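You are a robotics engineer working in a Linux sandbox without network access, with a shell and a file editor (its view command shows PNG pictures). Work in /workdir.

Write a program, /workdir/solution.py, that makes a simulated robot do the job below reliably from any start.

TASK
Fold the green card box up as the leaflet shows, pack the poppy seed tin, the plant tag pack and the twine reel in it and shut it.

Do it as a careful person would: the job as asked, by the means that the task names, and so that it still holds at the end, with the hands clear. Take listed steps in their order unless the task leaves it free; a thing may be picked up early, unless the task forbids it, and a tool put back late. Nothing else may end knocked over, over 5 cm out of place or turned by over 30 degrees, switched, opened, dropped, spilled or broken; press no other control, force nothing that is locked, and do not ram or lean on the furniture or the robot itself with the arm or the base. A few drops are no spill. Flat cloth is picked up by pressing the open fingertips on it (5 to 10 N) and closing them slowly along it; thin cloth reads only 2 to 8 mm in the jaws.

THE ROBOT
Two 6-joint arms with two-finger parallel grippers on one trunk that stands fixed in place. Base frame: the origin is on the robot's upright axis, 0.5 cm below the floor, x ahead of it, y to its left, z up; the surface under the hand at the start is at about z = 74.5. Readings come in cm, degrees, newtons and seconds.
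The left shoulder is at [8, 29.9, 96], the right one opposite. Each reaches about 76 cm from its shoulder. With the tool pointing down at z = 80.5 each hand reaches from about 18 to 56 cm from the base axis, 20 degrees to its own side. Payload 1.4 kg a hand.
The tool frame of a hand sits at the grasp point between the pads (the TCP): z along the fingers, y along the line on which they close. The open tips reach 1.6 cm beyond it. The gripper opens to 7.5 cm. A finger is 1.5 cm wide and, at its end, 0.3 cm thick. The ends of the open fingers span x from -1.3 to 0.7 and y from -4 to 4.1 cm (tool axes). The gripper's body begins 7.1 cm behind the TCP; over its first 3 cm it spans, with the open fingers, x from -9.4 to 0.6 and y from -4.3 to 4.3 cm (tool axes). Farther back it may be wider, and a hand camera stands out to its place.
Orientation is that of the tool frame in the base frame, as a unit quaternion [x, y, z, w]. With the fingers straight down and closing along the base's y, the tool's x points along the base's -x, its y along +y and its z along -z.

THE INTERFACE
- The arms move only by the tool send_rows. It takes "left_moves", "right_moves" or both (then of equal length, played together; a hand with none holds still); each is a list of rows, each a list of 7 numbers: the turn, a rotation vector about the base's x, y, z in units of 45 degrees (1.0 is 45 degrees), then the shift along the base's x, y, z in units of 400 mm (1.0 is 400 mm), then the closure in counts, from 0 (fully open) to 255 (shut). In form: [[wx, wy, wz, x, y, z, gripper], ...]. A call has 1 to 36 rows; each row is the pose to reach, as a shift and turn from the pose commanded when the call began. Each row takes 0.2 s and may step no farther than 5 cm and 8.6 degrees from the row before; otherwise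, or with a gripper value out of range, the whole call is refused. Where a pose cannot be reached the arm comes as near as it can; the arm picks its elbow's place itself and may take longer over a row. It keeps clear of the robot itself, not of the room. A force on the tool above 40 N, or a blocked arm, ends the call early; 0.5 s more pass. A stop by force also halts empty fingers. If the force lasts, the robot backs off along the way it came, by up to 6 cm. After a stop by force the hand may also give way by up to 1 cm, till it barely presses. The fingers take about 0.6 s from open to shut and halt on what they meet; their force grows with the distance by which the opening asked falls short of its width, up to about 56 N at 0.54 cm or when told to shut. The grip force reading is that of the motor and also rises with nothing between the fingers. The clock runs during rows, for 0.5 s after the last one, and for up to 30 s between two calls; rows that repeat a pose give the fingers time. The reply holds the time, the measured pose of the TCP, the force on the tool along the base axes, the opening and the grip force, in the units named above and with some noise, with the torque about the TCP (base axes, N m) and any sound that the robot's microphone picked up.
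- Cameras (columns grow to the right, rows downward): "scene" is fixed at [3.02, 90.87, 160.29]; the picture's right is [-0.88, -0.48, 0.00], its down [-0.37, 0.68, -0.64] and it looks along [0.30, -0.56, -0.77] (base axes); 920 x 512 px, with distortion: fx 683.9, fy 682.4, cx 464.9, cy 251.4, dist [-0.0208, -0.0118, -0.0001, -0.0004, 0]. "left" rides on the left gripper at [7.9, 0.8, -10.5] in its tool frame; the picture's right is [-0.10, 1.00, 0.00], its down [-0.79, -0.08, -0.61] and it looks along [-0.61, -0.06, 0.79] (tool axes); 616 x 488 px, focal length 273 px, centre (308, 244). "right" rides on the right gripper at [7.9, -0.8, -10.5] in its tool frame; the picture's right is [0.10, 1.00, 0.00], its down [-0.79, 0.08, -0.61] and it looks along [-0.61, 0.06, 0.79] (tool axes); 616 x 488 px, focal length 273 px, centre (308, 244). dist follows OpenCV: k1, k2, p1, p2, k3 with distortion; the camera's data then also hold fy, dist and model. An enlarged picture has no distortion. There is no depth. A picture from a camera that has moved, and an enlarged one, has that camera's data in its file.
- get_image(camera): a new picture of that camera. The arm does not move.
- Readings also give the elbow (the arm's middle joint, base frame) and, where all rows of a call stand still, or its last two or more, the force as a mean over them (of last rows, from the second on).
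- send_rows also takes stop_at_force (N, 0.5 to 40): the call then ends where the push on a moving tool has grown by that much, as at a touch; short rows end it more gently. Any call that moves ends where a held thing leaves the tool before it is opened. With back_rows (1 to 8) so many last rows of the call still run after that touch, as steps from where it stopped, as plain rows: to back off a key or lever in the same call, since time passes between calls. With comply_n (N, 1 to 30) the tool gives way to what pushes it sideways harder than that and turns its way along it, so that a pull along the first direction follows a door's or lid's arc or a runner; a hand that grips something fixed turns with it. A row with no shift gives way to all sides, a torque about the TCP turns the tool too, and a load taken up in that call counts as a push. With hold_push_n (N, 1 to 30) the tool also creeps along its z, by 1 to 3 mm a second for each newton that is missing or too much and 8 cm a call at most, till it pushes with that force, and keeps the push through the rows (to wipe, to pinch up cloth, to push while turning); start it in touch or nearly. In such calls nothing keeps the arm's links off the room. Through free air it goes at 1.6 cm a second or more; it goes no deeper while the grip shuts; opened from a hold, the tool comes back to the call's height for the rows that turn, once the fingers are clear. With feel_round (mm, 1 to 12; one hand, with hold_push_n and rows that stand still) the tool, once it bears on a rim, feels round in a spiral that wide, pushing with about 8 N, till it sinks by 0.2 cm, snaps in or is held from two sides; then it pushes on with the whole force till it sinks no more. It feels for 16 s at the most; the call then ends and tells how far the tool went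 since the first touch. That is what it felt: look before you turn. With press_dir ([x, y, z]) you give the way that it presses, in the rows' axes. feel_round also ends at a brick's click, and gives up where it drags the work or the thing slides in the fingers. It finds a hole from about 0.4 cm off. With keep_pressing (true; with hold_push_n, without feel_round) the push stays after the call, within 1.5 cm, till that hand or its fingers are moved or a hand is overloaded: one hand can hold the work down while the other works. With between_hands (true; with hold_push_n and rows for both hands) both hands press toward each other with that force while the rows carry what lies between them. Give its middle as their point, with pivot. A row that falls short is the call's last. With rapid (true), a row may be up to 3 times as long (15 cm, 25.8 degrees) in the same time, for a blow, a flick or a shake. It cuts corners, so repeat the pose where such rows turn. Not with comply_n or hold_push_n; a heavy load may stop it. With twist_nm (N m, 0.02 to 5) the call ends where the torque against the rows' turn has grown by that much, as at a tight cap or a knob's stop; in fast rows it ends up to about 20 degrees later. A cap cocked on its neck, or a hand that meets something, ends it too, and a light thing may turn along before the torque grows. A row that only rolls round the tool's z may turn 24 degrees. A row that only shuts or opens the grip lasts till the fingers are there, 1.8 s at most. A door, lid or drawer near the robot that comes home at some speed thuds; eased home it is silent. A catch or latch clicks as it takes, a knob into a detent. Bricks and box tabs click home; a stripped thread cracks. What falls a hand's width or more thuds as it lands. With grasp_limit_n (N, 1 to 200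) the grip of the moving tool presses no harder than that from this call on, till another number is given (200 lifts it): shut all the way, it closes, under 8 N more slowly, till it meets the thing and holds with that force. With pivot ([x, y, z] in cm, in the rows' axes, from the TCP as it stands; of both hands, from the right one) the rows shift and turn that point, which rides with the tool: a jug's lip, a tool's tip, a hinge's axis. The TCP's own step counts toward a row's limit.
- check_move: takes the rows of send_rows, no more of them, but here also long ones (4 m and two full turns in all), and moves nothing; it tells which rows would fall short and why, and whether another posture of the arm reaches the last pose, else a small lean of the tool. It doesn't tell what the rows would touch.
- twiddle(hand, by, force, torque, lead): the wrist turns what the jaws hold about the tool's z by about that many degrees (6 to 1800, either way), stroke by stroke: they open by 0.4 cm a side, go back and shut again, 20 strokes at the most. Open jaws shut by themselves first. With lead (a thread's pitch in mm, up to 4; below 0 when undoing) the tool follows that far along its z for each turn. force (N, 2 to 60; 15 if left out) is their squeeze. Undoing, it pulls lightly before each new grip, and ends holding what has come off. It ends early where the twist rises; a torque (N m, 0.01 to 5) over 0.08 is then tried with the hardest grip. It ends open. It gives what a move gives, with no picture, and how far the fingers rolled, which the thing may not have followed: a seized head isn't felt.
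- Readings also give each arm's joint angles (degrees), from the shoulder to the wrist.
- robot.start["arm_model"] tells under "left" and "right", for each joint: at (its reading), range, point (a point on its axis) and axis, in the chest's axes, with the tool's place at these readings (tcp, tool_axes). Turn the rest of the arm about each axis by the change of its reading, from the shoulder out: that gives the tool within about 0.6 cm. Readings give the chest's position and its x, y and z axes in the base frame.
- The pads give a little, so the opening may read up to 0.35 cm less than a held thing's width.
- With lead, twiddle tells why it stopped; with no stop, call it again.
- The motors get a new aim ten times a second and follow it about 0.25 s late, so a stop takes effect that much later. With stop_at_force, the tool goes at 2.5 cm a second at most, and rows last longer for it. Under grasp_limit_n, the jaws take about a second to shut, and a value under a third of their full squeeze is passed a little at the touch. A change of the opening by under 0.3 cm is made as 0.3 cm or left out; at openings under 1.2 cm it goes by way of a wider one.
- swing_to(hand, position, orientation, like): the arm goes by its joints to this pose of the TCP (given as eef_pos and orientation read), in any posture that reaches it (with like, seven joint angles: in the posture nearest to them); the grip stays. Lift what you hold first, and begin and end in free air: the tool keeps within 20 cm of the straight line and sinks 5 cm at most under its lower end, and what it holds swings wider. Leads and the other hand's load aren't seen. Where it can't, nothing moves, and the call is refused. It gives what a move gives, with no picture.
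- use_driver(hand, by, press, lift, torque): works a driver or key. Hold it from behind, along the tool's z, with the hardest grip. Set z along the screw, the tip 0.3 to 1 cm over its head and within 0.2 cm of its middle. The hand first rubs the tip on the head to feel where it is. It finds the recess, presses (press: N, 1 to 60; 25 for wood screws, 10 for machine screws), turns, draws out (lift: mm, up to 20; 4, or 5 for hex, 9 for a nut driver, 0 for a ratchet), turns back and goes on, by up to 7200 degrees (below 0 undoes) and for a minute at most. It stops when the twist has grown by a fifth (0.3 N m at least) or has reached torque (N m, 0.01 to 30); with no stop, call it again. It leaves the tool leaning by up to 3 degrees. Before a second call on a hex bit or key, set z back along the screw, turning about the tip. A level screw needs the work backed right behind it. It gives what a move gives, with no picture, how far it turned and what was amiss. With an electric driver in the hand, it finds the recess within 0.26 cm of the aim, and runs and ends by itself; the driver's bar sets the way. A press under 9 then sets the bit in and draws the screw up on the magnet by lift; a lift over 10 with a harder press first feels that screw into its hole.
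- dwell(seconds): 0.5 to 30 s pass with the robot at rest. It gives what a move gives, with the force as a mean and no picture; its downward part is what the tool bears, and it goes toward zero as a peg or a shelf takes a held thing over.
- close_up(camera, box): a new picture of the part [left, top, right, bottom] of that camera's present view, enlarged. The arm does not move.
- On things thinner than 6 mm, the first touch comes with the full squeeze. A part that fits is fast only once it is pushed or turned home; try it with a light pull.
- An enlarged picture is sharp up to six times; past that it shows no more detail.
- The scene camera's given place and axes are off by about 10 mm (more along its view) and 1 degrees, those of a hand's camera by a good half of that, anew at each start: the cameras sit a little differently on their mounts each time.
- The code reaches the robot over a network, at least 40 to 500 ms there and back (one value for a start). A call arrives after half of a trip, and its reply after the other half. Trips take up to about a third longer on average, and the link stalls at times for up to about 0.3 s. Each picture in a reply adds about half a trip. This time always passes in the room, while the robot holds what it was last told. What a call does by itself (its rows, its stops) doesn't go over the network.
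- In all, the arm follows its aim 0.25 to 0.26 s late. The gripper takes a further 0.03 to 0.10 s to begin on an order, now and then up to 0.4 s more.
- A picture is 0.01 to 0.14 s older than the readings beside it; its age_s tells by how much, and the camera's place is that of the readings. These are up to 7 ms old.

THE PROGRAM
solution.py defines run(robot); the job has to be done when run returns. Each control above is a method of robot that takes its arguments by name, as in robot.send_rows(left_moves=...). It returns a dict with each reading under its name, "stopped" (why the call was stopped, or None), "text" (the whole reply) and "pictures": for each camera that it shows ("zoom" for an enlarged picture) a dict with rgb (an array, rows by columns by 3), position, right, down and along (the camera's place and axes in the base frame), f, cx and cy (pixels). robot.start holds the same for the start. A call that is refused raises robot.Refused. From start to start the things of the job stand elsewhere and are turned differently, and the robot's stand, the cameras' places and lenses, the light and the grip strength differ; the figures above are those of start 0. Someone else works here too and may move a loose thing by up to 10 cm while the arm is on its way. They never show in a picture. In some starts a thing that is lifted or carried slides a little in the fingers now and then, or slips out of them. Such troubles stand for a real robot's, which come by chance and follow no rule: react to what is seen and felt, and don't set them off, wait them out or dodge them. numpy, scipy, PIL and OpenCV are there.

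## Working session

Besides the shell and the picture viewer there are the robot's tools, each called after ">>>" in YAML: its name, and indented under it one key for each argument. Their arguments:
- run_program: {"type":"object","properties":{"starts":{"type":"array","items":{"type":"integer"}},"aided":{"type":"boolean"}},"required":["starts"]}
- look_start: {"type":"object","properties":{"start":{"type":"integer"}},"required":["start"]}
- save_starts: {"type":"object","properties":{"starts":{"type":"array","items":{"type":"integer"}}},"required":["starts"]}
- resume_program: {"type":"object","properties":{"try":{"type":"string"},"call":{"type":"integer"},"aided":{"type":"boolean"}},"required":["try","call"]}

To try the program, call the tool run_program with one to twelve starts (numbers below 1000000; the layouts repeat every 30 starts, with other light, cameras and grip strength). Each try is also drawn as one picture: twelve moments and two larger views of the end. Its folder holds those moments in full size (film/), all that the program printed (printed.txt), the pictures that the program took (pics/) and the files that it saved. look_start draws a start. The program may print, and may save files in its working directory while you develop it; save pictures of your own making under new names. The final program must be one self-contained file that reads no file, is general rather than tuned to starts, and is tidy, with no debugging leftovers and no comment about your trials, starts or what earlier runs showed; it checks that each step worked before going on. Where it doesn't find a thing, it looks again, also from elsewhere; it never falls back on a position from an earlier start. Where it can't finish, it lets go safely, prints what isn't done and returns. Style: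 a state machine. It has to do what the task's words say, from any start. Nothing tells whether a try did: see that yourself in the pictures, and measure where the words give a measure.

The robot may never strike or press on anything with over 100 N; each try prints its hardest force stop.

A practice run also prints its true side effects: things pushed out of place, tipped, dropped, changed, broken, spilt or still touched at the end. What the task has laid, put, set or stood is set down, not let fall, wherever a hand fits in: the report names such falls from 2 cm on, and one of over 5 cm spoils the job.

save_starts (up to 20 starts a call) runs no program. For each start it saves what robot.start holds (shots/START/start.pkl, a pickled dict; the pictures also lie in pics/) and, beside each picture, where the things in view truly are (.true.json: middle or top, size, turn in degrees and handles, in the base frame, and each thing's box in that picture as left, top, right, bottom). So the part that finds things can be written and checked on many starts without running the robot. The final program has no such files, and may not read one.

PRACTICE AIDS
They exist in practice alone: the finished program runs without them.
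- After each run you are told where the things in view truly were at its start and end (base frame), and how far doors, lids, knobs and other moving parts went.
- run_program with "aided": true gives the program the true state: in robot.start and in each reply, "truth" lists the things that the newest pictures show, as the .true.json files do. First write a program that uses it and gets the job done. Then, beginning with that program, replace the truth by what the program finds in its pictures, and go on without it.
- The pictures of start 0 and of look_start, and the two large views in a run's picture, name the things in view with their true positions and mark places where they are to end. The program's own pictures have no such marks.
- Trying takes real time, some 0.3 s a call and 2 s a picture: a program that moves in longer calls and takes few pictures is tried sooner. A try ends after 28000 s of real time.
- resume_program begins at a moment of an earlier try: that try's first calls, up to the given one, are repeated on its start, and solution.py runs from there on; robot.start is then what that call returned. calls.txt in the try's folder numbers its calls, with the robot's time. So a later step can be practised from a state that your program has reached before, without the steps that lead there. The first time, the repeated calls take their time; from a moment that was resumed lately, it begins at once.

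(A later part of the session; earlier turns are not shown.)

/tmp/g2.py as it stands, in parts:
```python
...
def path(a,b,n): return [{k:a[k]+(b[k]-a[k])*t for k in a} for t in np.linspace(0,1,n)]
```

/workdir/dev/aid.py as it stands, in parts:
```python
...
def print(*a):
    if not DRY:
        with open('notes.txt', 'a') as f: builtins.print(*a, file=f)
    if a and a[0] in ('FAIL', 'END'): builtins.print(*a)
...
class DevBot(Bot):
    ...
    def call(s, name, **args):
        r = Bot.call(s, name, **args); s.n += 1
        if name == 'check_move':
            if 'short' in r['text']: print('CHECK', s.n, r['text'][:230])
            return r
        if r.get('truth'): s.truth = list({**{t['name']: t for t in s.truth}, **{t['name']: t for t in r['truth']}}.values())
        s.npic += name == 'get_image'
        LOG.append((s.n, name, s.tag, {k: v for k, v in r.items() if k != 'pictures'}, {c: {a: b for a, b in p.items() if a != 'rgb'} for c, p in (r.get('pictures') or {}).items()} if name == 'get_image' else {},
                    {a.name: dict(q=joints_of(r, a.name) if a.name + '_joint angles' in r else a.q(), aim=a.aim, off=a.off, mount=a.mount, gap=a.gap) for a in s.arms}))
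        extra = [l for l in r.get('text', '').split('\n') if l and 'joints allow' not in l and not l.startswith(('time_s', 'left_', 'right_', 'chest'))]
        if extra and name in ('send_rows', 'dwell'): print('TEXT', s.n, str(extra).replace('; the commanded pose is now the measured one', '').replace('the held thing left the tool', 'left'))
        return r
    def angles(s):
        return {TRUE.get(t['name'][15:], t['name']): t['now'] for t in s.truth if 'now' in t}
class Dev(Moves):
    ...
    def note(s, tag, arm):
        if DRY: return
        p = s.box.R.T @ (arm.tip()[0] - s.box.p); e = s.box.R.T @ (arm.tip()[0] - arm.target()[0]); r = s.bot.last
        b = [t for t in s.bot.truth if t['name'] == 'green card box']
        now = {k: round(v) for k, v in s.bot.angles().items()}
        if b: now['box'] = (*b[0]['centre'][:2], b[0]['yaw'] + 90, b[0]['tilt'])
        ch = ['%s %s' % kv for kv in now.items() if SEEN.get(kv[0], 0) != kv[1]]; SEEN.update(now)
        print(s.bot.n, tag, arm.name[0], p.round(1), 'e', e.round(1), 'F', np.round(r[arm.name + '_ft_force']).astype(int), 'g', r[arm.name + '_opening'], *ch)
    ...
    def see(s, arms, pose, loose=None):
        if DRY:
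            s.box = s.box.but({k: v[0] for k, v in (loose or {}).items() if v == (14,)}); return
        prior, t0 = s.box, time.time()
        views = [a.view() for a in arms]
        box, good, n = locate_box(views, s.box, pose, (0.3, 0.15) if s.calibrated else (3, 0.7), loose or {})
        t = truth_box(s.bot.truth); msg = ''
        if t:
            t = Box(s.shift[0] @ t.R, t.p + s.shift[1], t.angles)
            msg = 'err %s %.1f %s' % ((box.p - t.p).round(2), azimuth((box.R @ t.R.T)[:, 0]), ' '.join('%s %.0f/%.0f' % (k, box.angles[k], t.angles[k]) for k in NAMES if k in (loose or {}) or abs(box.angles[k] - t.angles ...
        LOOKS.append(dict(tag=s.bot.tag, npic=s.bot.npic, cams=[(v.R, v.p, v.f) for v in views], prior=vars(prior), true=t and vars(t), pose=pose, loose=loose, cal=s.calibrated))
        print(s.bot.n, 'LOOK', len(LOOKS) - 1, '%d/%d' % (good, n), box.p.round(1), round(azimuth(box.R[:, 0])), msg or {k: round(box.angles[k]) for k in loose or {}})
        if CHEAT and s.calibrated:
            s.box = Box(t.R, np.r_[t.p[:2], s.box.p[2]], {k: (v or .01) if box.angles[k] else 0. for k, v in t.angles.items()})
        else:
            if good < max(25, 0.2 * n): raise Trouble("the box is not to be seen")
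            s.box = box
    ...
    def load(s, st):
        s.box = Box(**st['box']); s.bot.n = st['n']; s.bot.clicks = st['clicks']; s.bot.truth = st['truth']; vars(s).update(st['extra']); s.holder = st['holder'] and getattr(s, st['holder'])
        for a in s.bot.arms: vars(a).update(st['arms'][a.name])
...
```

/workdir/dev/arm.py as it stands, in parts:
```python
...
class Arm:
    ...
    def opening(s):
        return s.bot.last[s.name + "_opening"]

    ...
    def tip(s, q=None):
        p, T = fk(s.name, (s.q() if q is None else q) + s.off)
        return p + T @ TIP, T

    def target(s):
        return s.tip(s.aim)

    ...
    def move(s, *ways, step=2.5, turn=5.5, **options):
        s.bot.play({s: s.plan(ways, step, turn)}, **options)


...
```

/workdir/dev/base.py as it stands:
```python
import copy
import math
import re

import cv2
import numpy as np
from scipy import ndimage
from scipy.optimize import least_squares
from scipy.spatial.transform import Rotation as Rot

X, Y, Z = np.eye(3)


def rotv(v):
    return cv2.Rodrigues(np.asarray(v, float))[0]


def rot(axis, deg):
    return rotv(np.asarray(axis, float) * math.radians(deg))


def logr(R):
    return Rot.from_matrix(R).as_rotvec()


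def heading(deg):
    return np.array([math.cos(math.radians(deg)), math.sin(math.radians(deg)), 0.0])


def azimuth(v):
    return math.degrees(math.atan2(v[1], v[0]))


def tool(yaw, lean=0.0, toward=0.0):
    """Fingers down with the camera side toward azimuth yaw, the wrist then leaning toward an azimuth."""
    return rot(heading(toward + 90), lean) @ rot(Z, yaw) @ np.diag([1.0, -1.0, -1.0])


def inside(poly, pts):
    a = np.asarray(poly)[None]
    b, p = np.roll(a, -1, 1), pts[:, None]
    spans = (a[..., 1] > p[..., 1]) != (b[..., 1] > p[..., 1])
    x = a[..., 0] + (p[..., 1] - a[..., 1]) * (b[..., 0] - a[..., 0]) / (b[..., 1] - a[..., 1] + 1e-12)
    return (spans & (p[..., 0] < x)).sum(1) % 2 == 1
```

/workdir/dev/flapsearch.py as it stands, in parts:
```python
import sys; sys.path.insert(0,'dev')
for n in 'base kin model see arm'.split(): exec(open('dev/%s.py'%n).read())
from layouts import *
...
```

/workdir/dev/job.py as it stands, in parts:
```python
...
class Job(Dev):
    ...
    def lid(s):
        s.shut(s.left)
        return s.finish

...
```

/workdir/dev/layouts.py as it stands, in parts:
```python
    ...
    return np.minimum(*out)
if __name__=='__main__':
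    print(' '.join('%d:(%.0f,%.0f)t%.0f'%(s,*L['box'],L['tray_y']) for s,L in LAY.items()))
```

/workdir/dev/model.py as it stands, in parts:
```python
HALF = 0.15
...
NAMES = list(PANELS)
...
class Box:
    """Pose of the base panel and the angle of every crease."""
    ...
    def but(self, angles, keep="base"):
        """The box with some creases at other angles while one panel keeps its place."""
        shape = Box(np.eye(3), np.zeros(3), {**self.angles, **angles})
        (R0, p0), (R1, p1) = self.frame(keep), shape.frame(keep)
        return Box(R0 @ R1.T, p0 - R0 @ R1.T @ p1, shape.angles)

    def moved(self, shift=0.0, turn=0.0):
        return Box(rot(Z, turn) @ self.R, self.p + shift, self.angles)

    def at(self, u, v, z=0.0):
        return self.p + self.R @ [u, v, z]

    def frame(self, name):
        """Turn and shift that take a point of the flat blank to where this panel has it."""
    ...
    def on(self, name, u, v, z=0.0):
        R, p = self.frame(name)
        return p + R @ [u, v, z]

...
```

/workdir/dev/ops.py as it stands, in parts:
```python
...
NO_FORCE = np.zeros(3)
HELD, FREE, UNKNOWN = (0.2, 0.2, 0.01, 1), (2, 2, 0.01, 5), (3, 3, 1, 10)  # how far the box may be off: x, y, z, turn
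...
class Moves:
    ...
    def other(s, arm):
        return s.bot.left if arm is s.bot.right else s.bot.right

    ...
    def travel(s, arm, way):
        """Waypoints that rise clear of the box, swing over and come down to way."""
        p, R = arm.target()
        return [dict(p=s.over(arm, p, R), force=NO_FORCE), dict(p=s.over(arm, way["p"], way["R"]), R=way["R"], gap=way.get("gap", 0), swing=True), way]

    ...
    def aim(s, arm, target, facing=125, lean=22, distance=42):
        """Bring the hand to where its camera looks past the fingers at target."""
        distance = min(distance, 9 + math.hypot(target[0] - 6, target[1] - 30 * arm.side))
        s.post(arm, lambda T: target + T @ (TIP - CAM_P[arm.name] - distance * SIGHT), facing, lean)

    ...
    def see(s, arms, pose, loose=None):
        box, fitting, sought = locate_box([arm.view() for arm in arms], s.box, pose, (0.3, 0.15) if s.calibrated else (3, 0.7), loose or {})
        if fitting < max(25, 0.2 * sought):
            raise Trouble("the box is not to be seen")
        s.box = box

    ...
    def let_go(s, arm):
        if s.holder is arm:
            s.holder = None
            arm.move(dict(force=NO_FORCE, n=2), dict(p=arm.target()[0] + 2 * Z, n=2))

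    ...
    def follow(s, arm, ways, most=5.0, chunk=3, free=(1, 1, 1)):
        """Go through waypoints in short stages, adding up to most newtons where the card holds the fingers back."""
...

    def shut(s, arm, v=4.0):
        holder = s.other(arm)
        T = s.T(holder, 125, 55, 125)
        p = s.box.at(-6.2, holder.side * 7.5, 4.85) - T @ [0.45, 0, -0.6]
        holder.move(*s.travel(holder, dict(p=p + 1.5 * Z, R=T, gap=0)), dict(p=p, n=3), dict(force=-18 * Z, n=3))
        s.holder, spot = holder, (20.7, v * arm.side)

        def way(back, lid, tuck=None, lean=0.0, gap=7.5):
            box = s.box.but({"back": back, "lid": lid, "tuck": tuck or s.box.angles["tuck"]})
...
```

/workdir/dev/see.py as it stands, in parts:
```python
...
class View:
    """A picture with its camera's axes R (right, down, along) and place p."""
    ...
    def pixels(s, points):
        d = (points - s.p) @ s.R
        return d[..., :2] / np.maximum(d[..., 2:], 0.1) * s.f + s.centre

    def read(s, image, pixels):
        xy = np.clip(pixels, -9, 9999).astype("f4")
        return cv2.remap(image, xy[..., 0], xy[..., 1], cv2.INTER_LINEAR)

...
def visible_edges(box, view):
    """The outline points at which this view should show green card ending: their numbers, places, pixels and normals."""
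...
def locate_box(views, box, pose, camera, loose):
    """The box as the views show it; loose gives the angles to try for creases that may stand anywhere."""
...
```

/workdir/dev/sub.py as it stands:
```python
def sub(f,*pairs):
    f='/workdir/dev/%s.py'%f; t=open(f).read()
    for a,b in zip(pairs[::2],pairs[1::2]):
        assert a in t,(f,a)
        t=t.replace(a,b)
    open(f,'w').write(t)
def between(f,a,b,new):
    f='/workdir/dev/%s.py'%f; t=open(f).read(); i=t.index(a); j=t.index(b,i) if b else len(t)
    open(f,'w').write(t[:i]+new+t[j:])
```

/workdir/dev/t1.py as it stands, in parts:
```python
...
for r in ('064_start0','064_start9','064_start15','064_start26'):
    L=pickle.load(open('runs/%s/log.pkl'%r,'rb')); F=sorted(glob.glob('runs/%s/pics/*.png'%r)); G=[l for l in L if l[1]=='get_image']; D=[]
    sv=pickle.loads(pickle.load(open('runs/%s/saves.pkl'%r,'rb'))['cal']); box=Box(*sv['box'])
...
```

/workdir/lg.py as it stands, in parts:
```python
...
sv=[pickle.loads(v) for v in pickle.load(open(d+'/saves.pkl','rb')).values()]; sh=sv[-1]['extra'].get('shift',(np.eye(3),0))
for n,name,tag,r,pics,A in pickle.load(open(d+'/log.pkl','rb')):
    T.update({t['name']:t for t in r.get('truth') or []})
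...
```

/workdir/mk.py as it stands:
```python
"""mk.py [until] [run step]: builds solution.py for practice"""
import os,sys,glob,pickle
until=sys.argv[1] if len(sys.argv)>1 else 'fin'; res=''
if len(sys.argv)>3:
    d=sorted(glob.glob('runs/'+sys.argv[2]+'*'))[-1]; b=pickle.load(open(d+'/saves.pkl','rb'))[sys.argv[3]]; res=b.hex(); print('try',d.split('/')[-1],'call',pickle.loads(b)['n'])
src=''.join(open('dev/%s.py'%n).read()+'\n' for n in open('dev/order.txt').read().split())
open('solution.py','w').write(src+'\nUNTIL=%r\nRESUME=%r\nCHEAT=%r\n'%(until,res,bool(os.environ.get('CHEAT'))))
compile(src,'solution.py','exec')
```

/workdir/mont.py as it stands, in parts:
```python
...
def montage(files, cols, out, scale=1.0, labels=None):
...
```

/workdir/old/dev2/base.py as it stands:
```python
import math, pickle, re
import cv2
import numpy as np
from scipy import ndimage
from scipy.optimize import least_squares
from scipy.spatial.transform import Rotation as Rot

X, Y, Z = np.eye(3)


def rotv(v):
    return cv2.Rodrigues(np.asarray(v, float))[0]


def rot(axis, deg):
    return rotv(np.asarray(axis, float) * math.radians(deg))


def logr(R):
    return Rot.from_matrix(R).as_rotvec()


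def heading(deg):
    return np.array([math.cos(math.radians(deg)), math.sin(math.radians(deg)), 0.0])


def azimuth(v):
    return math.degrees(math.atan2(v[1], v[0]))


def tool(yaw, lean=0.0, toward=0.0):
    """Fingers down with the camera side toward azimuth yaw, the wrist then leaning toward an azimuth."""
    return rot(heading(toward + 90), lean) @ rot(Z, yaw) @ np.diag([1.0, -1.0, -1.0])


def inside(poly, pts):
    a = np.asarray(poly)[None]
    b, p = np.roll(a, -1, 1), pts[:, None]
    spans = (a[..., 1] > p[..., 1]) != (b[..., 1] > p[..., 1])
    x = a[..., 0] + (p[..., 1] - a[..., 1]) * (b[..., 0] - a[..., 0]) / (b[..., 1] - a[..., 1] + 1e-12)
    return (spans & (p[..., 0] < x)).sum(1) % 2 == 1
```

```bash
cd /workdir/dev; cat > /tmp/e.py <<'EOF'
from sub import *
between('ops','    def shut(',None,'''    def on_lid(s, arm, back, lid, inset=3.2, tuck=None, lean=0.0, gap=7.5):
        """The far finger on the lid, inset from its front edge; given tuck, the near finger bends the flap to that angle."""
        box, v = s.box.but({"back": back, "lid": lid, "tuck": tuck or s.box.angles["tuck"]}), 4.0 * arm.side
        axes, far = box.frame("lid")[0], box.on("lid", 23.71 - inset, v, -HALF)
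        force = axes[:, 2] * 2.0
        if back + lid <= 90:
            far, force = box.on("lid", 23.71, v) + s.box.R @ [HALF, 0, -0.4 - inset], -s.box.R[:, 0] * back / 70
        elif lid > 61:
            axes, force = tool(0), s.box.R @ [-0.7, 0, -2.3]
        if tuck:
            span = s.box.R.T @ (far - box.on("tuck", 23.71 + min(2.8, inset), v, -HALF))
            lean, gap = math.degrees(math.atan2(span[2], span[0])), np.linalg.norm(span)
        T = s.T(arm, 90, lean, 180)
        return dict(p=far - T[:, 1] * arm.side * gap / 2, R=T, gap=gap, box=box, axes=axes, force=force)

    def lid_contact(s, arm):
        """The lid's angle and the far finger's inset, as the place of that finger tells them."""
        p, T = arm.tip()
        u, _, z = s.box.R.T @ (p + T[:, 1] * arm.side * arm.opening() / 2 - s.box.at(6.66, 0, 4.71))
        return math.degrees(math.atan2(-u, z)), 12.34 - math.hypot(u, z)

    def lower_lid(s, arm):
        """Bring the lid over, bend its flap in between the fingers and lead it down behind the front wall."""
        holder, back, lid = s.other(arm), s.box.angles["back"], max(0, s.box.angles["lid"])
        T = s.T(holder, 125, 55, 125)
        p = s.box.at(-6.2, holder.side * 7.5, 4.85) - T @ [0.45, 0, -0.6]
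        holder.move(*s.travel(holder, dict(p=p + 1.5 * Z, R=T, gap=0)), dict(p=p, n=3), dict(force=-15 * Z, n=3))
        s.holder = holder
        ways = [s.on_lid(arm, b, lid, lean=np.interp(b + lid, [30, 70], [10, 0])) for b in np.linspace(back, 90, 2 + int(abs(90 - back) / 5))]
        arm.move(*s.travel(arm, dict(ways[0], p=ways[0]["p"] + s.box.R[:, 0] * 1.5, force=NO_FORCE)))
        s.follow(arm, ways, 2, 4)
        s.note("up", arm)
        s.follow(arm, [s.on_lid(arm, 90, th) for th in np.arange(lid + 4, 41, 4.0)], 2, 5)
        s.note("half", arm)
        lid, inset = max(lid + 2, 40), 3.2
        for tuck in (55, 80, 95, 110, 124):
            s.follow(arm, [dict(s.on_lid(arm, 90, lid, inset, tuck), n=5)], 3, 1)
            s.note("bend %.0f %.1f" % s.lid_contact(arm), arm)
        inset = np.clip(s.lid_contact(arm)[1], 1.8, 3.5)
        arm.move(dict(s.on_lid(arm, 90, lid + 6, inset, 124), n=4), rest=1)
        s.note("corner", arm)
        s.let_go(holder)
        holder.move(dict(p=s.box.at(-7, 19 * holder.side, 7.5), R=s.T(holder, 90, 52, 90)))
        s.box = s.box.but({"back": 89, "lid": s.lid_contact(arm)[0], "tuck": 120, "bear+": 89, "bear-": 89})
        s.aim(holder, s.box.p, 115, 40, 36)
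        s.see([holder], FREE, {"lid": (), "tuck": ()})
        for tuck in (124, 138, 150):
            for th in (57, 66, 75, 80):
                s.follow(arm, [s.on_lid(arm, 90, th + d, inset, tuck) for d in (-4, -2, 0)], 2, 3, (0, 0, 1))
                s.note("down", arm)
            if arm.tip()[0][2] - s.box.p[2] < 6.5:
                break
        lean = math.degrees(math.acos(-arm.target()[1][2, 2]))
        arm.move(*[s.on_lid(arm, 90, 81, inset, lean=lean * (1 - t), gap=arm.gap + (6 - arm.gap) * t) for t in np.linspace(0, 1, 10)])
        s.note("open", arm)
        s.box = s.box.but({"back": 88, "lid": 84, "tuck": 92})
        s.see([holder], FREE, {"lid": (82,), "tuck": (50,)})

    def press_lid(s, arm):
        arm.move(*[s.on_lid(arm, 90, th, gap=6) for th in np.linspace(80, 90, 8)], dict(force=-10 * Z, n=4), rest=8)
        s.note("home", arm)
        arm.move(*[s.on_lid(arm, 90, th, gap=6) for th in np.linspace(90, 76, 8)], rest=3)
        s.note("out", arm)
        s.box = s.box.but({"back": 88, "lid": 94, "tuck": 85})
        s.see([s.other(arm)], FREE, {"lid": (80,)})
''')
sub('job','s.shut(s.left)','s.lower_lid(s.left)\n        s.press_lid(s.left)')
EOF
PYTHONPATH=. python3 /tmp/e.py; cd ..; python3 - <<'EOF'
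exec(open('dev/base.py').read())
print(tool(90,0,180)[:,1], tool(-90,0,180)[:,1])
EOF
CHEAT=1 python3 mk.py fin 077 lid
```

```text
[ 1.000000e+00 -6.123234e-17  0.000000e+00] [-1.000000e+00 -6.123234e-17  0.000000e+00]
try 077_start4 call 700
```

>>> resume_program:
  try: "077_start4"
  call: 700
  aided: true

```text
start 4: the program ran to its end; ended at 1037 s after 73 calls; force stops 0; side effects: none; picture: runs/078_start4/film.png
truly, at the start (base frame, cm): green card box middle [45.6, 27.3, 73.5], turned -94.0 degrees; poppy seed tin middle [33.5, -1.8, 74.6], turned -86.0 degrees; green card box inside top [45.8, 27.3, 73.6], turned -94.0 degrees; plant tag pack middle [41.8, -1.1, 74.6], turned -82.0 degrees; twine reel middle [50.1, -0.5, 74.7], turned -86.0 degrees; moisture meter middle [27.9, -55.1, 90.3], turned 94.0 degrees; green card box front wall middle [36.6, 27.9, 73.5], turned to -0.0 degrees (shut 90.0, open 0.0); green card box wall top middle [33.9, 28.1, 73.5], turned to -0.0 degrees (shut 90.0, open 0.0); green card box inner wall middle [31.3, 28.3, 73.5], turned to 0.0 degrees (shut 90.0, open 0.0); seedling tray middle [55.2, -57.3, 92.5], turned 94.0 degrees; green card box left front ear middle [37.2, 39.9, 73.5], turned to -0.0 degrees (shut 90.0, open 0.0); green card box left side middle [46.4, 39.3, 73.5], turned to 0.0 degrees (shut 90.0, open 0.0); green card box right front ear middle [35.6, 16.0, 73.5], turned to -0.0 degrees (shut 90.0, open 0.0); green card box right side middle [44.8, 15.3, 73.5], turned to 0.0 degrees (shut 90.0, open 0.0); green card box back wall middle [54.6, 26.7, 73.5], turned to -0.0 degrees (shut 90.0, open 0.0); green card box left back ear middle [55.4, 38.7, 73.5], turned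 to 0.0 degrees (shut 90.0, open 0.0)
truly, at the end (base frame, cm): green card box middle [38.2, 21.3, 73.5], turned -82.0 degrees; poppy seed tin middle [40.6, 16.4, 74.5], turned -70.0 degrees; green card box inside top [38.4, 21.3, 73.6], turned -82.0 degrees; plant tag pack middle [35.6, 21.5, 74.5], turned -83.0 degrees; twine reel middle [40.0, 23.9, 74.6], turned -61.0 degrees; green card box left lid wing middle [45.0, 31.4, 83.4], turned to 93.6 degrees (shut 90.0, open 0.0); green card box left side middle [36.9, 30.8, 75.8], turned to 90.0 degrees (shut 90.0, open 0.0); green card box lid flap middle [46.1, 22.3, 89.7], turned to 78.5 degrees (shut 90.0, open 0.0); green card box wall top middle [31.9, 20.4, 78.1], turned to 94.7 degrees (shut 90.0, open 0.0); green card box right lid wing middle [47.4, 13.3, 83.4], turned to 91.6 degrees (shut 90.0, open 0.0); green card box left back ear middle [43.7, 29.1, 75.8], turned to 87.0 degrees (shut 90.0, open 0.0); green card box right side middle [39.5, 11.7, 75.8], turned to 89.8 degrees (shut 90.0, open 0.0); green card box front wall middle [31.6, 20.4, 75.8], turned to 89.4 degrees (shut 90.0, open 0.0); green card box inner wall middle [32.3, 20.5, 75.8], turned to 84.4 degrees (shut 90.0, open 0.0); green card box lid middle [47.9, 22.6, 83.1], turned to 41.7 degrees (shut 90.0, open 0.0); green card box right back ear middle [45.5, 15.2, 75.8], turned to 88.3 degrees (shut 90.0, open 0.0)
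truly, parts that move: green card box front wall turns from 90 (shut) to 0 (open) degrees: -0 at the start, -0 to 90.5 on the way, 89.4 at the end; green card box wall top turns from 90 (shut) to 0 (open) degrees: -0 at the start, -0 to 95 on the way, 94.7 at the end; green card box inner wall turns from 90 (shut) to 0 (open) degrees: 0 at the start, 0 to 88.6 on the way, 84.4 at the end; green card box left front ear turns from 90 (shut) to 0 (open) degrees: -0 at the start, -0 to 89.6 on the way, 89.6 at the end; green card box left side turns from 90 (shut) to 0 (open) degrees: 0 at the start, 0 to 90.1 on the way, 90 at the end; green card box right front ear turns from 90 (shut) to 0 (open) degrees: -0 at the start, -0 to -0 on the way, -0 at the end; green card box right side turns from 90 (shut) to 0 (open) degrees: 0 at the start, 0 to 89.8 on the way, 89.8 at the end; green card box back wall turns from 90 (shut) to 0 (open) degrees: -0 at the start, -0 to 90.3 on the way, 48.2 at the end
```

```bash
cd /workdir; cat $(ls -d runs/* | tail -1)/notes.txt | cut -c1-170
```

```text
== lid 1 700 t 960.7
712 up l [ 3.1  4.  13.5] e [ 0.1 -0.   0.1] F [4 0 0] g 7.49 front 90 top 91 inner 88 fear+ 90 side+ 90 fear- 90 side- 90 back 84 bear+ 89 bear- 89 wing- 92 wing+ 94 lid
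716 half l [-2.9  4.  11.8] e [-0.1 -0.  -0. ] F [4 2 0] g 7.51 top 92 bear+ 90 bear- 90 lid 38 box (35.6, 21.3, 8.0, 0)
TEXT 718 ['stopped in row 5 (left hand): left']
720 bend 39 3.4 l [-1.4  3.9 12.8] e [ 0.2 -0.1 -0.2] F [-2  0  0] g 5.45 top 95 inner 84 lid 37 tuck 80 box (35.5, 21.3, 8.0, 0)
722 bend 42 2.7 l [-2.1  4.1 12.5] e [-0.7  0.1  0.2] F [ 3 -1  1] g 4.79 lid 41 tuck 81 box (35.5, 21.3, 9.0, 0)
724 bend 44 2.5 l [-2.3  4.1 12.1] e [-1.1  0.1  0. ] F [ 3 -1  2] g 4.19 lid 43 tuck 86
726 bend 46 2.4 l [-2.3  4.3 11.7] e [-1.3  0.3 -0.1] F [2 0 2] g 3.74 lid 45 tuck 97 box (35.4, 21.4, 9.0, 0)
728 bend 47 2.3 l [-2.2  4.3 11.5] e [-1.6  0.3 -0.1] F [ 2 -2  1] g 2.97 lid 46 tuck 112
TEXT 730 ['stopped in row 5 (left hand): left']
732 corner l [-3.   4.2 11.1] e [-1.4  0.2 -0.3] F [ 2 -2  1] g 2.21 front 89 lid 51 tuck 114
739 LOOK 0 347/532 [36.7 21.4 73.5] 8 err [-0.03  0.41 -0.  ] -0.5 top 90/95 inner 89/84 lid 53/52 tuck 110/114
741 down l [-3.9  4.2  9.2] e [-1.1  0.2 -0.5] F [ 1 -1  1] g 2.23 back 90 lid 64 tuck 97 box (35.7, 21.4, 8.0, 0)
743 down l [-4.2  4.5  7.6] e [-0.8  0.5 -0.6] F [-2  0  7] g 2.23 back 86 bear+ 89 lid 77 tuck 79 box (36.0, 21.5, 8.0, 0)
TEXT 745 ['the left forearm leant on something, up to 6 N']
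747 down l [-3.5  4.6  7.4] e [0.4 0.6 0.8] F [-4 -1 13] g 2.21 box (37.0, 21.7, 7.0, 0)
749 down l [-3.4  4.5  7.1] e [0.6 0.5 1.4] F [-3 -1 12] g 2.56 box (37.4, 21.8, 7.0, 0)
TEXT 751 ['the left forearm leant on something, up to 5 N']
751 down l [-3.5  4.3  9.1] e [-1.   0.3 -0.6] F [ 1 -1  1] g 2.0 back 83 lid 64 tuck 78 box (38.0, 21.4, 8.0, 0)
753 down l [-4.5  4.5  6.7] e [-1.4  0.5 -1.6] F [0 0 2] g 2.0 back 48 bear+ 87 bear- 88 lid 42
755 down l [-4.8  4.7  5. ] e [-1.2  0.7 -1.7] F [1 0 3] g 2.0
CHECK 756 left hand would fall short: row 3 (row 3: the arm would meet the robot's body; short by 0.4 cm and 2.0 degrees; no clear posture reaches the last pose from here
758 down l [-4.1  4.9  4.8] e [-0.4  0.9 -1. ] F [ 1 -1  3] g 2.0
CHECK 759 left hand would fall short: row 1 (row 1: the arm would meet the robot's body; short by 0.7 cm and 1.0 degrees; another posture of the arm reaches the last pose
761 open l [-7.2  4.   6.3] e [-0.9 -0.  -0.1] F [-2  0  0] g 6.1 box (38.2, 21.3, 8.0, 0)
762 LOOK 1 301/574 [39.3 21.2 73.5] 7 err [-0.2   0.26 -0.  ] -0.5 back 88/48 lid 95/42 tuck 63/78
764 home l [-6.5  3.4  3.4] e [-1.1 -0.6 -1.4] F [-1  0  1] g 6.1
766 out l [-6.1  3.5  7. ] e [-0.9 -0.5 -0.1] F [-1  0 -2] g 6.1
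767 LOOK 2 292/574 [39.3 21.2 73.5] 7 err [-0.15  0.25 -0.  ] -0.7 back 87/48 lid 95/42 tuck 85/78
== finish 1 767 t 1030.0
773 LOOK 3 768/1111 [39.4 20.9 73.5] 7 err [-0.07 -0.01 -0.  ] 0.0 
```

```bash
cd /workdir/dev; cat > /tmp/e.py <<'EOF'
from sub import *
between('ops','        s.follow(arm, [s.on_lid(arm, 90, th) for th in np.arange(lid + 4','        s.note("open", arm)','''        s.follow(arm, [s.on_lid(arm, 90, th, 3.6) for th in np.linspace(lid + 4, 64, 15)], 2, 5)
        s.note("half %.0f %.1f" % s.lid_contact(arm), arm)
        s.let_go(holder)
        holder.move(dict(p=s.box.at(-7, 19 * holder.side, 7.5), R=s.T(holder, 90, 52, 90)))
        s.box = s.box.but({"back": 89, "lid": s.lid_contact(arm)[0], "bear+": 89, "bear-": 89})
        s.aim(holder, s.box.p, 115, 40, 36)
        s.see([holder], FREE, {"lid": ()})
        s.note("free %.0f %.1f" % s.lid_contact(arm), arm)
        inset = np.clip(s.lid_contact(arm)[1], 2.5, 4)

        def pushing(lid, tuck, slid, **more):
            way = s.on_lid(arm, 88, lid, inset, tuck, **more)
            return dict(way, p=way["p"] + s.box.R[:, 0] * slid, force=s.box.R @ [min(1.5, 1.5 * slid), 0, -2.7])
        arm.move(dict(pushing(66, 60, 0), n=8))
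        s.note("near", arm)
        for part in (0, 1, 2):
            arm.move(*[pushing(66, 60 + 64 * t, 2.5 * t) for t in np.linspace(part / 3, (part + 1) / 3, 5)])
            s.note("bend", arm)
        for th in (72, 78):
            s.follow(arm, [pushing(th + d, 124, 2.5 + (th + d - 66) / 12) for d in (-4, -2, 0)], 2, 3, (0, 0, 1))
            s.note("down", arm)
        s.box = s.box.moved(s.box.R[:, 0] * (3.5 + (arm.tip()[0] - arm.target()[0]) @ s.box.R[:, 0]))
        lean = math.degrees(math.acos(-arm.target()[1][2, 2]))
        arm.move(*[s.on_lid(arm, 88, 83, inset, lean=lean * (1 - t), gap=arm.gap + (6 - arm.gap) * t) for t in np.linspace(0, 1, 10)])
''')
EOF
PYTHONPATH=. python3 /tmp/e.py; cd ..; CHEAT=1 python3 mk.py fin 077 lid
```

```text
try 077_start4 call 700
```

>>> resume_program:
  try: "077_start4"
  call: 700
  aided: true

```text
start 4: the program ran to its end; ended at 1017 s after 51 calls; force stops 0; side effects: none; picture: runs/079_start4/film.png
truly, at the start (base frame, cm): green card box middle [45.6, 27.3, 73.5], turned -94.0 degrees; poppy seed tin middle [33.5, -1.8, 74.6], turned -86.0 degrees; green card box inside top [45.8, 27.3, 73.6], turned -94.0 degrees; plant tag pack middle [41.8, -1.1, 74.6], turned -82.0 degrees; twine reel middle [50.1, -0.5, 74.7], turned -86.0 degrees; moisture meter middle [27.9, -55.1, 90.3], turned 94.0 degrees; green card box front wall middle [36.6, 27.9, 73.5], turned to -0.0 degrees (shut 90.0, open 0.0); green card box wall top middle [33.9, 28.1, 73.5], turned to -0.0 degrees (shut 90.0, open 0.0); green card box inner wall middle [31.3, 28.3, 73.5], turned to 0.0 degrees (shut 90.0, open 0.0); seedling tray middle [55.2, -57.3, 92.5], turned 94.0 degrees; green card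 box left front ear middle [37.2, 39.9, 73.5], turned to -0.0 degrees (shut 90.0, open 0.0); green card box left side middle [46.4, 39.3, 73.5], turned to 0.0 degrees (shut 90.0, open 0.0); green card box right front ear middle [35.6, 16.0, 73.5], turned to -0.0 degrees (shut 90.0, open 0.0); green card box right side middle [44.8, 15.3, 73.5], turned to 0.0 degrees (shut 90.0, open 0.0); green card box back wall middle [54.6, 26.7, 73.5], turned to -0.0 degrees (shut 90.0, open 0.0); green card box left back ear middle [55.4, 38.7, 73.5], turned to 0.0 degrees (shut 90.0, open 0.0)
truly, at the end (base frame, cm): green card box middle [37.0, 21.8, 73.5], turned -77.0 degrees; green card box left lid wing middle [35.4, 30.8, 76.4], turned to 93.5 degrees (shut 90.0, open 0.0); green card box left side middle [34.9, 31.2, 75.8], turned to 90.0 degrees (shut 90.0, open 0.0); green card box wall top middle [30.8, 20.4, 78.2], turned to 92.6 degrees (shut 90.0, open 0.0); green card box lid flap middle [31.6, 20.6, 76.3], turned to 86.9 degrees (shut 90.0, open 0.0); green card box front wall middle [30.5, 20.3, 75.8], turned to 89.4 degrees (shut 90.0, open 0.0); green card box right lid wing middle [39.5, 13.0, 76.4], turned to 91.5 degrees (shut 90.0, open 0.0); green card box inner wall middle [31.2, 20.5, 75.8], turned to 86.5 degrees (shut 90.0, open 0.0); green card box lid middle [37.7, 22.0, 78.2], turned to 92.7 degrees (shut 90.0, open 0.0); green card box right side middle [39.2, 12.4, 75.8], turned to 89.5 degrees (shut 90.0, open 0.0); green card box back wall middle [43.6, 23.3, 75.8], turned to 87.3 degrees (shut 90.0, open 0.0); goods tray middle [41.8, -1.1, 73.9], turned -86.0 degrees; seed box leaflet middle [70.7, 62.6, 86.6], turned -100.0 degrees
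truly, parts that move: green card box front wall turns from 90 (shut) to 0 (open) degrees: -0 at the start, -0 to 90.5 on the way, 89.4 at the end; green card box wall top turns from 90 (shut) to 0 (open) degrees: -0 at the start, -0 to 92.6 on the way, 92.6 at the end; green card box inner wall turns from 90 (shut) to 0 (open) degrees: 0 at the start, 0 to 88.6 on the way, 86.5 at the end; green card box left front ear turns from 90 (shut) to 0 (open) degrees: -0 at the start, -0 to -0 on the way, -0 at the end; green card box left side turns from 90 (shut) to 0 (open) degrees: 0 at the start, 0 to 90.1 on the way, 90 at the end; green card box right front ear turns from 90 (shut) to 0 (open) degrees: -0 at the start, -0 to 89.6 on the way, 89.6 at the end; green card box right side turns from 90 (shut) to 0 (open) degrees: 0 at the start, 0 to 89.5 on the way, 89.5 at the end; green card box back wall turns from 90 (shut) to 0 (open) degrees: -0 at the start, -0 to 90.5 on the way, 87.3 at the end
```

```bash
cd /workdir; cat $(ls -d runs/* | tail -1)/notes.txt | cut -c1-170
```

```text
== lid 1 700 t 960.7
712 up l [ 3.1  3.9 13.5] e [-0.  -0.1  0.1] F [5 0 0] g 7.49 front 90 top 91 inner 88 fear+ 90 side+ 90 fear- 90 side- 90 back 84 bear+ 89 bear- 89 wing- 92 wing+ 94 lid
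718 half 51 4.3 l [-3.4  3.8  9.5] e [ 1.5 -0.2  0.8] F [2 2 9] g 7.51 top 92 inner 87 bear+ 90 bear- 90 lid 50 tuck 77 box (35.6, 21.3, 8.0, 0)
725 LOOK 0 292/554 [36.2 21.4 73.5] 8 err [-0.14  0.39 -0.  ] -0.5 lid 62/60 tuck 74/69
725 free 60 4.6 l [-3.7  3.9  8.5] e [ 0.3 -0.2 -0.1] F [0 1 2] g 7.49 front 89 back 90 lid 60 tuck 69 box (35.0, 21.3, 9.0, 0)
727 near l [-3.8  3.9  8.2] e [-0.2 -0.1 -0.4] F [-2  0  2] g 6.1 lid 65 tuck 78 box (34.5, 21.3, 10.0, 0)
729 bend l [-2.3  3.9  8.1] e [ 0.2 -0.1 -0.1] F [ 2 -1  1] g 5.42 back 89 lid 66 tuck 89 box (35.8, 21.3, 8.0, 0)
731 bend l [-0.9  3.7  8. ] e [ 0.3 -0.3  0. ] F [ 2 -1  0] g 4.25 back 86 bear+ 89 lid 69 tuck 107 box (36.8, 21.3, 8.0, 0)
733 bend l [0.4 3.8 7.9] e [ 0.2 -0.2  0. ] F [ 2 -2  0] g 3.47 back 85 lid 72 tuck 116 box (38.0, 21.6, 8.0, 0)
735 down l [0.3 3.8 6.9] e [-0.1 -0.2 -0. ] F [-1  0  2] g 3.47 back 86 lid 77 tuck 113 box (38.4, 21.7, 9.0, 0)
737 down l [0.3 3.8 5.4] e [-0.4 -0.2 -0.5] F [1 0 3] g 3.47 back 87 lid 85 tuck 107 box (38.9, 21.8, 9.0, 0)
739 open l [-4.2  3.9  5.9] e [ 0.2 -0.1 -0.2] F [-2  0  1] g 6.07 top 93 inner 86 back 88 bear+ 90 tuck 93 box (38.1, 21.7, 11.0, 0)
740 LOOK 1 271/566 [39.5 21.9 73.5] 10 err [ 0.07  0.48 -0.  ] -0.8 lid 88/85 tuck 89/93
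742 home l [-5.7  3.9  4.6] e [-0.2 -0.1 -0.3] F [-1  0 13] g 6.05 back 90 lid 93 tuck 87 box (37.0, 21.8, 13.0, 0)
744 out l [-6.   4.   6.7] e [-0.8  0.  -0.4] F [ 0 -1 -2] g 6.07 back 87 bear+ 89
745 LOOK 2 318/533 [38.4 22.1 73.5] 11 err [ 0.15  0.64 -0.  ] -1.0 side+ 96/90 front 104/89 lid 98/93
== finish 1 745 t 1010.5
751 LOOK 3 762/1049 [38.3 21.6 73.5] 13 err [-0.04  0.1  -0.  ] 0.1 
```

```bash
cd /workdir; cat > dev/vt.py <<'EOF'
"""vt.py [run globs]: offline test of locate_box;  vt.py show RUN:k ... draws"""
import sys,pickle,glob,os,time,multiprocessing as mp
for n in 'base kin model see'.split(): exec(open('dev/%s.py'%n).read())
cv2.setNumThreads(1); np.set_printoptions(suppress=True,linewidth=200)
def pics_of(d):
    f=sorted(glob.glob(d+'/pics/*.png'),key=lambda x:int(x.split('/')[-1].split('_')[0]))
    n=sum(e[1]=='get_image' for e in pickle.load(open(d+'/log.pkl','rb')))
    return f[len(f)-n:]
def cases(globs):
    out=[]
    for g in globs:
        for d in sorted(glob.glob('runs/'+g+'*')):
            if not os.path.exists(d+'/looks.pkl'): continue
            P=pics_of(d)
            for k,L in enumerate(pickle.load(open(d+'/looks.pkl','rb'))): out.append(dict(L,id='%s:%d'%(d[5:].replace('start',''),k),files=P[L['npic']-len(L['cams']):L['npic']]))
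    return out
def views_of(L):
    return [View(dict(rgb=cv2.imread(f)[...,::-1],f=c[2],cx=308,cy=244),c[0],c[1]) for f,c in zip(L['files'],L['cams'])]
def one(L):
    t0=time.time(); V=views_of(L); t=Box(**L['true'])
    b,good,n=locate_box(V,Box(**L['prior']),L['pose'],(0.3,0.15),L['loose'] or {})[:3]
    return L['id'],L['tag'],good,n,(b.p-t.p)[:2],azimuth((b.R@t.R.T)[:,0]),{k:(b.angles[k],t.angles[k]) for k in NAMES},list(L['loose'] or {}),time.time()-t0
def draw(v,box,col,im):
    _,_,px,_=visible_edges(box,v)
    for x,y in px: cv2.circle(im,(int(x*3+1),int(y*3+1)),1,col,-1)
if __name__=='__main__' and sys.argv[1:2]==['show']:
    sys.path.insert(0,'.'); from mont import montage; ims=[]
    for a in sys.argv[2:]:
        L=[c for c in cases([a[:3]]) if c['id']==a][0]; V=views_of(L); b=locate_box(V,Box(**L['prior']),L['pose'],(0.3,0.15),L['loose'] or {})[0]
        for v in V:
            im=cv2.resize((255*(v.rgb[...,::-1]/255.)**.6).astype('u1'),None,fx=3,fy=3,interpolation=cv2.INTER_CUBIC); draw(v,b,(0,0,255),im)
            c=(v.pixels(b.at(4,0,3))*3).astype(int); x,y=np.clip(c-[380,280],0,[1848-760,1464-560]); ims.append(im[y:y+560,x:x+760])
    montage(ims,2,'m.png')
elif __name__=='__main__':
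    C=[c for c in cases(sys.argv[1:] or ['068','069','07']) if c['cal'] and c['true']]
    with mp.Pool(2) as p: R=p.map(one,C)
    for i,tag,good,n,dp,da,A,loose,t in R:
        bad=' '.join('%s %.0f/%.0f'%(k,*v) for k,v in A.items() if abs(v[0]-v[1])>(8 if k in loose else 12))
        if bad or np.abs(dp).max()>.7 or abs(da)>1.5: print(i,tag,'%d/%d'%(good,n),dp.round(1),round(da,1),bad)
    print(len(R),'pos',np.percentile([np.linalg.norm(r[4]) for r in R],[50,90,99]).round(2),'loose',np.percentile([abs(r[6][k][0]-r[6][k][1]) for r in R for k in r[7]],[50,80,90]).round(1),'share',np.percentile([r[2]/r[3] for r in R],[1,10,50]).round(2),'t',np.mean([r[8] for r in R]).round(2))
EOF
time OMP_NUM_THREADS=1 python3 dev/vt.py | cut -c1-150
```

```text
068_25:11 left_front_ear 346/469 [-0.  -0.2] 0.3 fear+ -1/77
068_25:14 front_wall 245/610 [0.2 0.1] 0.2 front 100/52 top 80/52 inner 100/60
068_28:9 left_front_ear 291/453 [ 0. -0.] 0.2 fear+ -1/77
069_25:12 front_tabs 822/1132 [-0.  -0.1] -0.1 top 68/88 inner 121/91
069_25:14 left_back_ear 373/557 [ 0.1 -0.2] 0.2 bear+ 1/82
069_25:15 right_back_ear 360/520 [0.1 0.1] -0.1 bear- 30/71
069_28:13 left_front_ear 305/466 [-0.  -0.1] 0.3 fear+ -1/76
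069_28:18 left_back_ear 358/554 [ 0.  -0.3] 0.0 bear+ 1/81
069_28:19 right_back_ear 350/549 [-0. -0.] -0.3 bear- 1/82
072_4:16 left_front_ear 303/450 [-0.2 -0.1] 0.2 fear+ -2/75
072_4:19 front_tabs 727/997 [-0.2 -0. ] -0.0 top 39/51 inner 75/62
073_4:0 front_tabs 767/1132 [-0.5 -0.1] 0.1 front 79/89 inner 73/89
076_4:7 left_wing 554/1039 [-0.1  0.1] 0.1 wing+ 38/94
077_4:2 left_wing 570/1057 [-0.1  0.1] 0.1 wing+ 41/94
077_4:10 lid 273/514 [-0.1  0.3] -0.4 tuck 106/95
077_4:11 lid 259/532 [-0.   0.3] -1.0 tuck 92/59
077_4:12 lid 305/647 [-0.1  0.3] -0.7 front 77/89 tuck 84/26
077_4:13 finish 464/926 [-0.1 -0.1] 0.2 lid 84/52
078_4:1 lid 301/574 [-0.2  0.3] -0.5 back 88/48 lid 95/42 tuck 63/78
078_4:2 lid 292/574 [-0.2  0.2] -0.7 back 87/48 lid 95/42
079_4:2 lid 318/533 [0.2 0.6] -1.0 front 104/89
158 pos [0.2  0.32 0.64] loose [ 1.2  7.9 52.9] share [0.48 0.55 0.73] t 0.12
real	0m11.095s
user	0m18.593s
sys	0m0.798s
```

```bash
cd /workdir; OMP_NUM_THREADS=1 python3 dev/vt.py show 068_25:11 069_28:18 077_4:2 && echo ok
```

```text
ok
```

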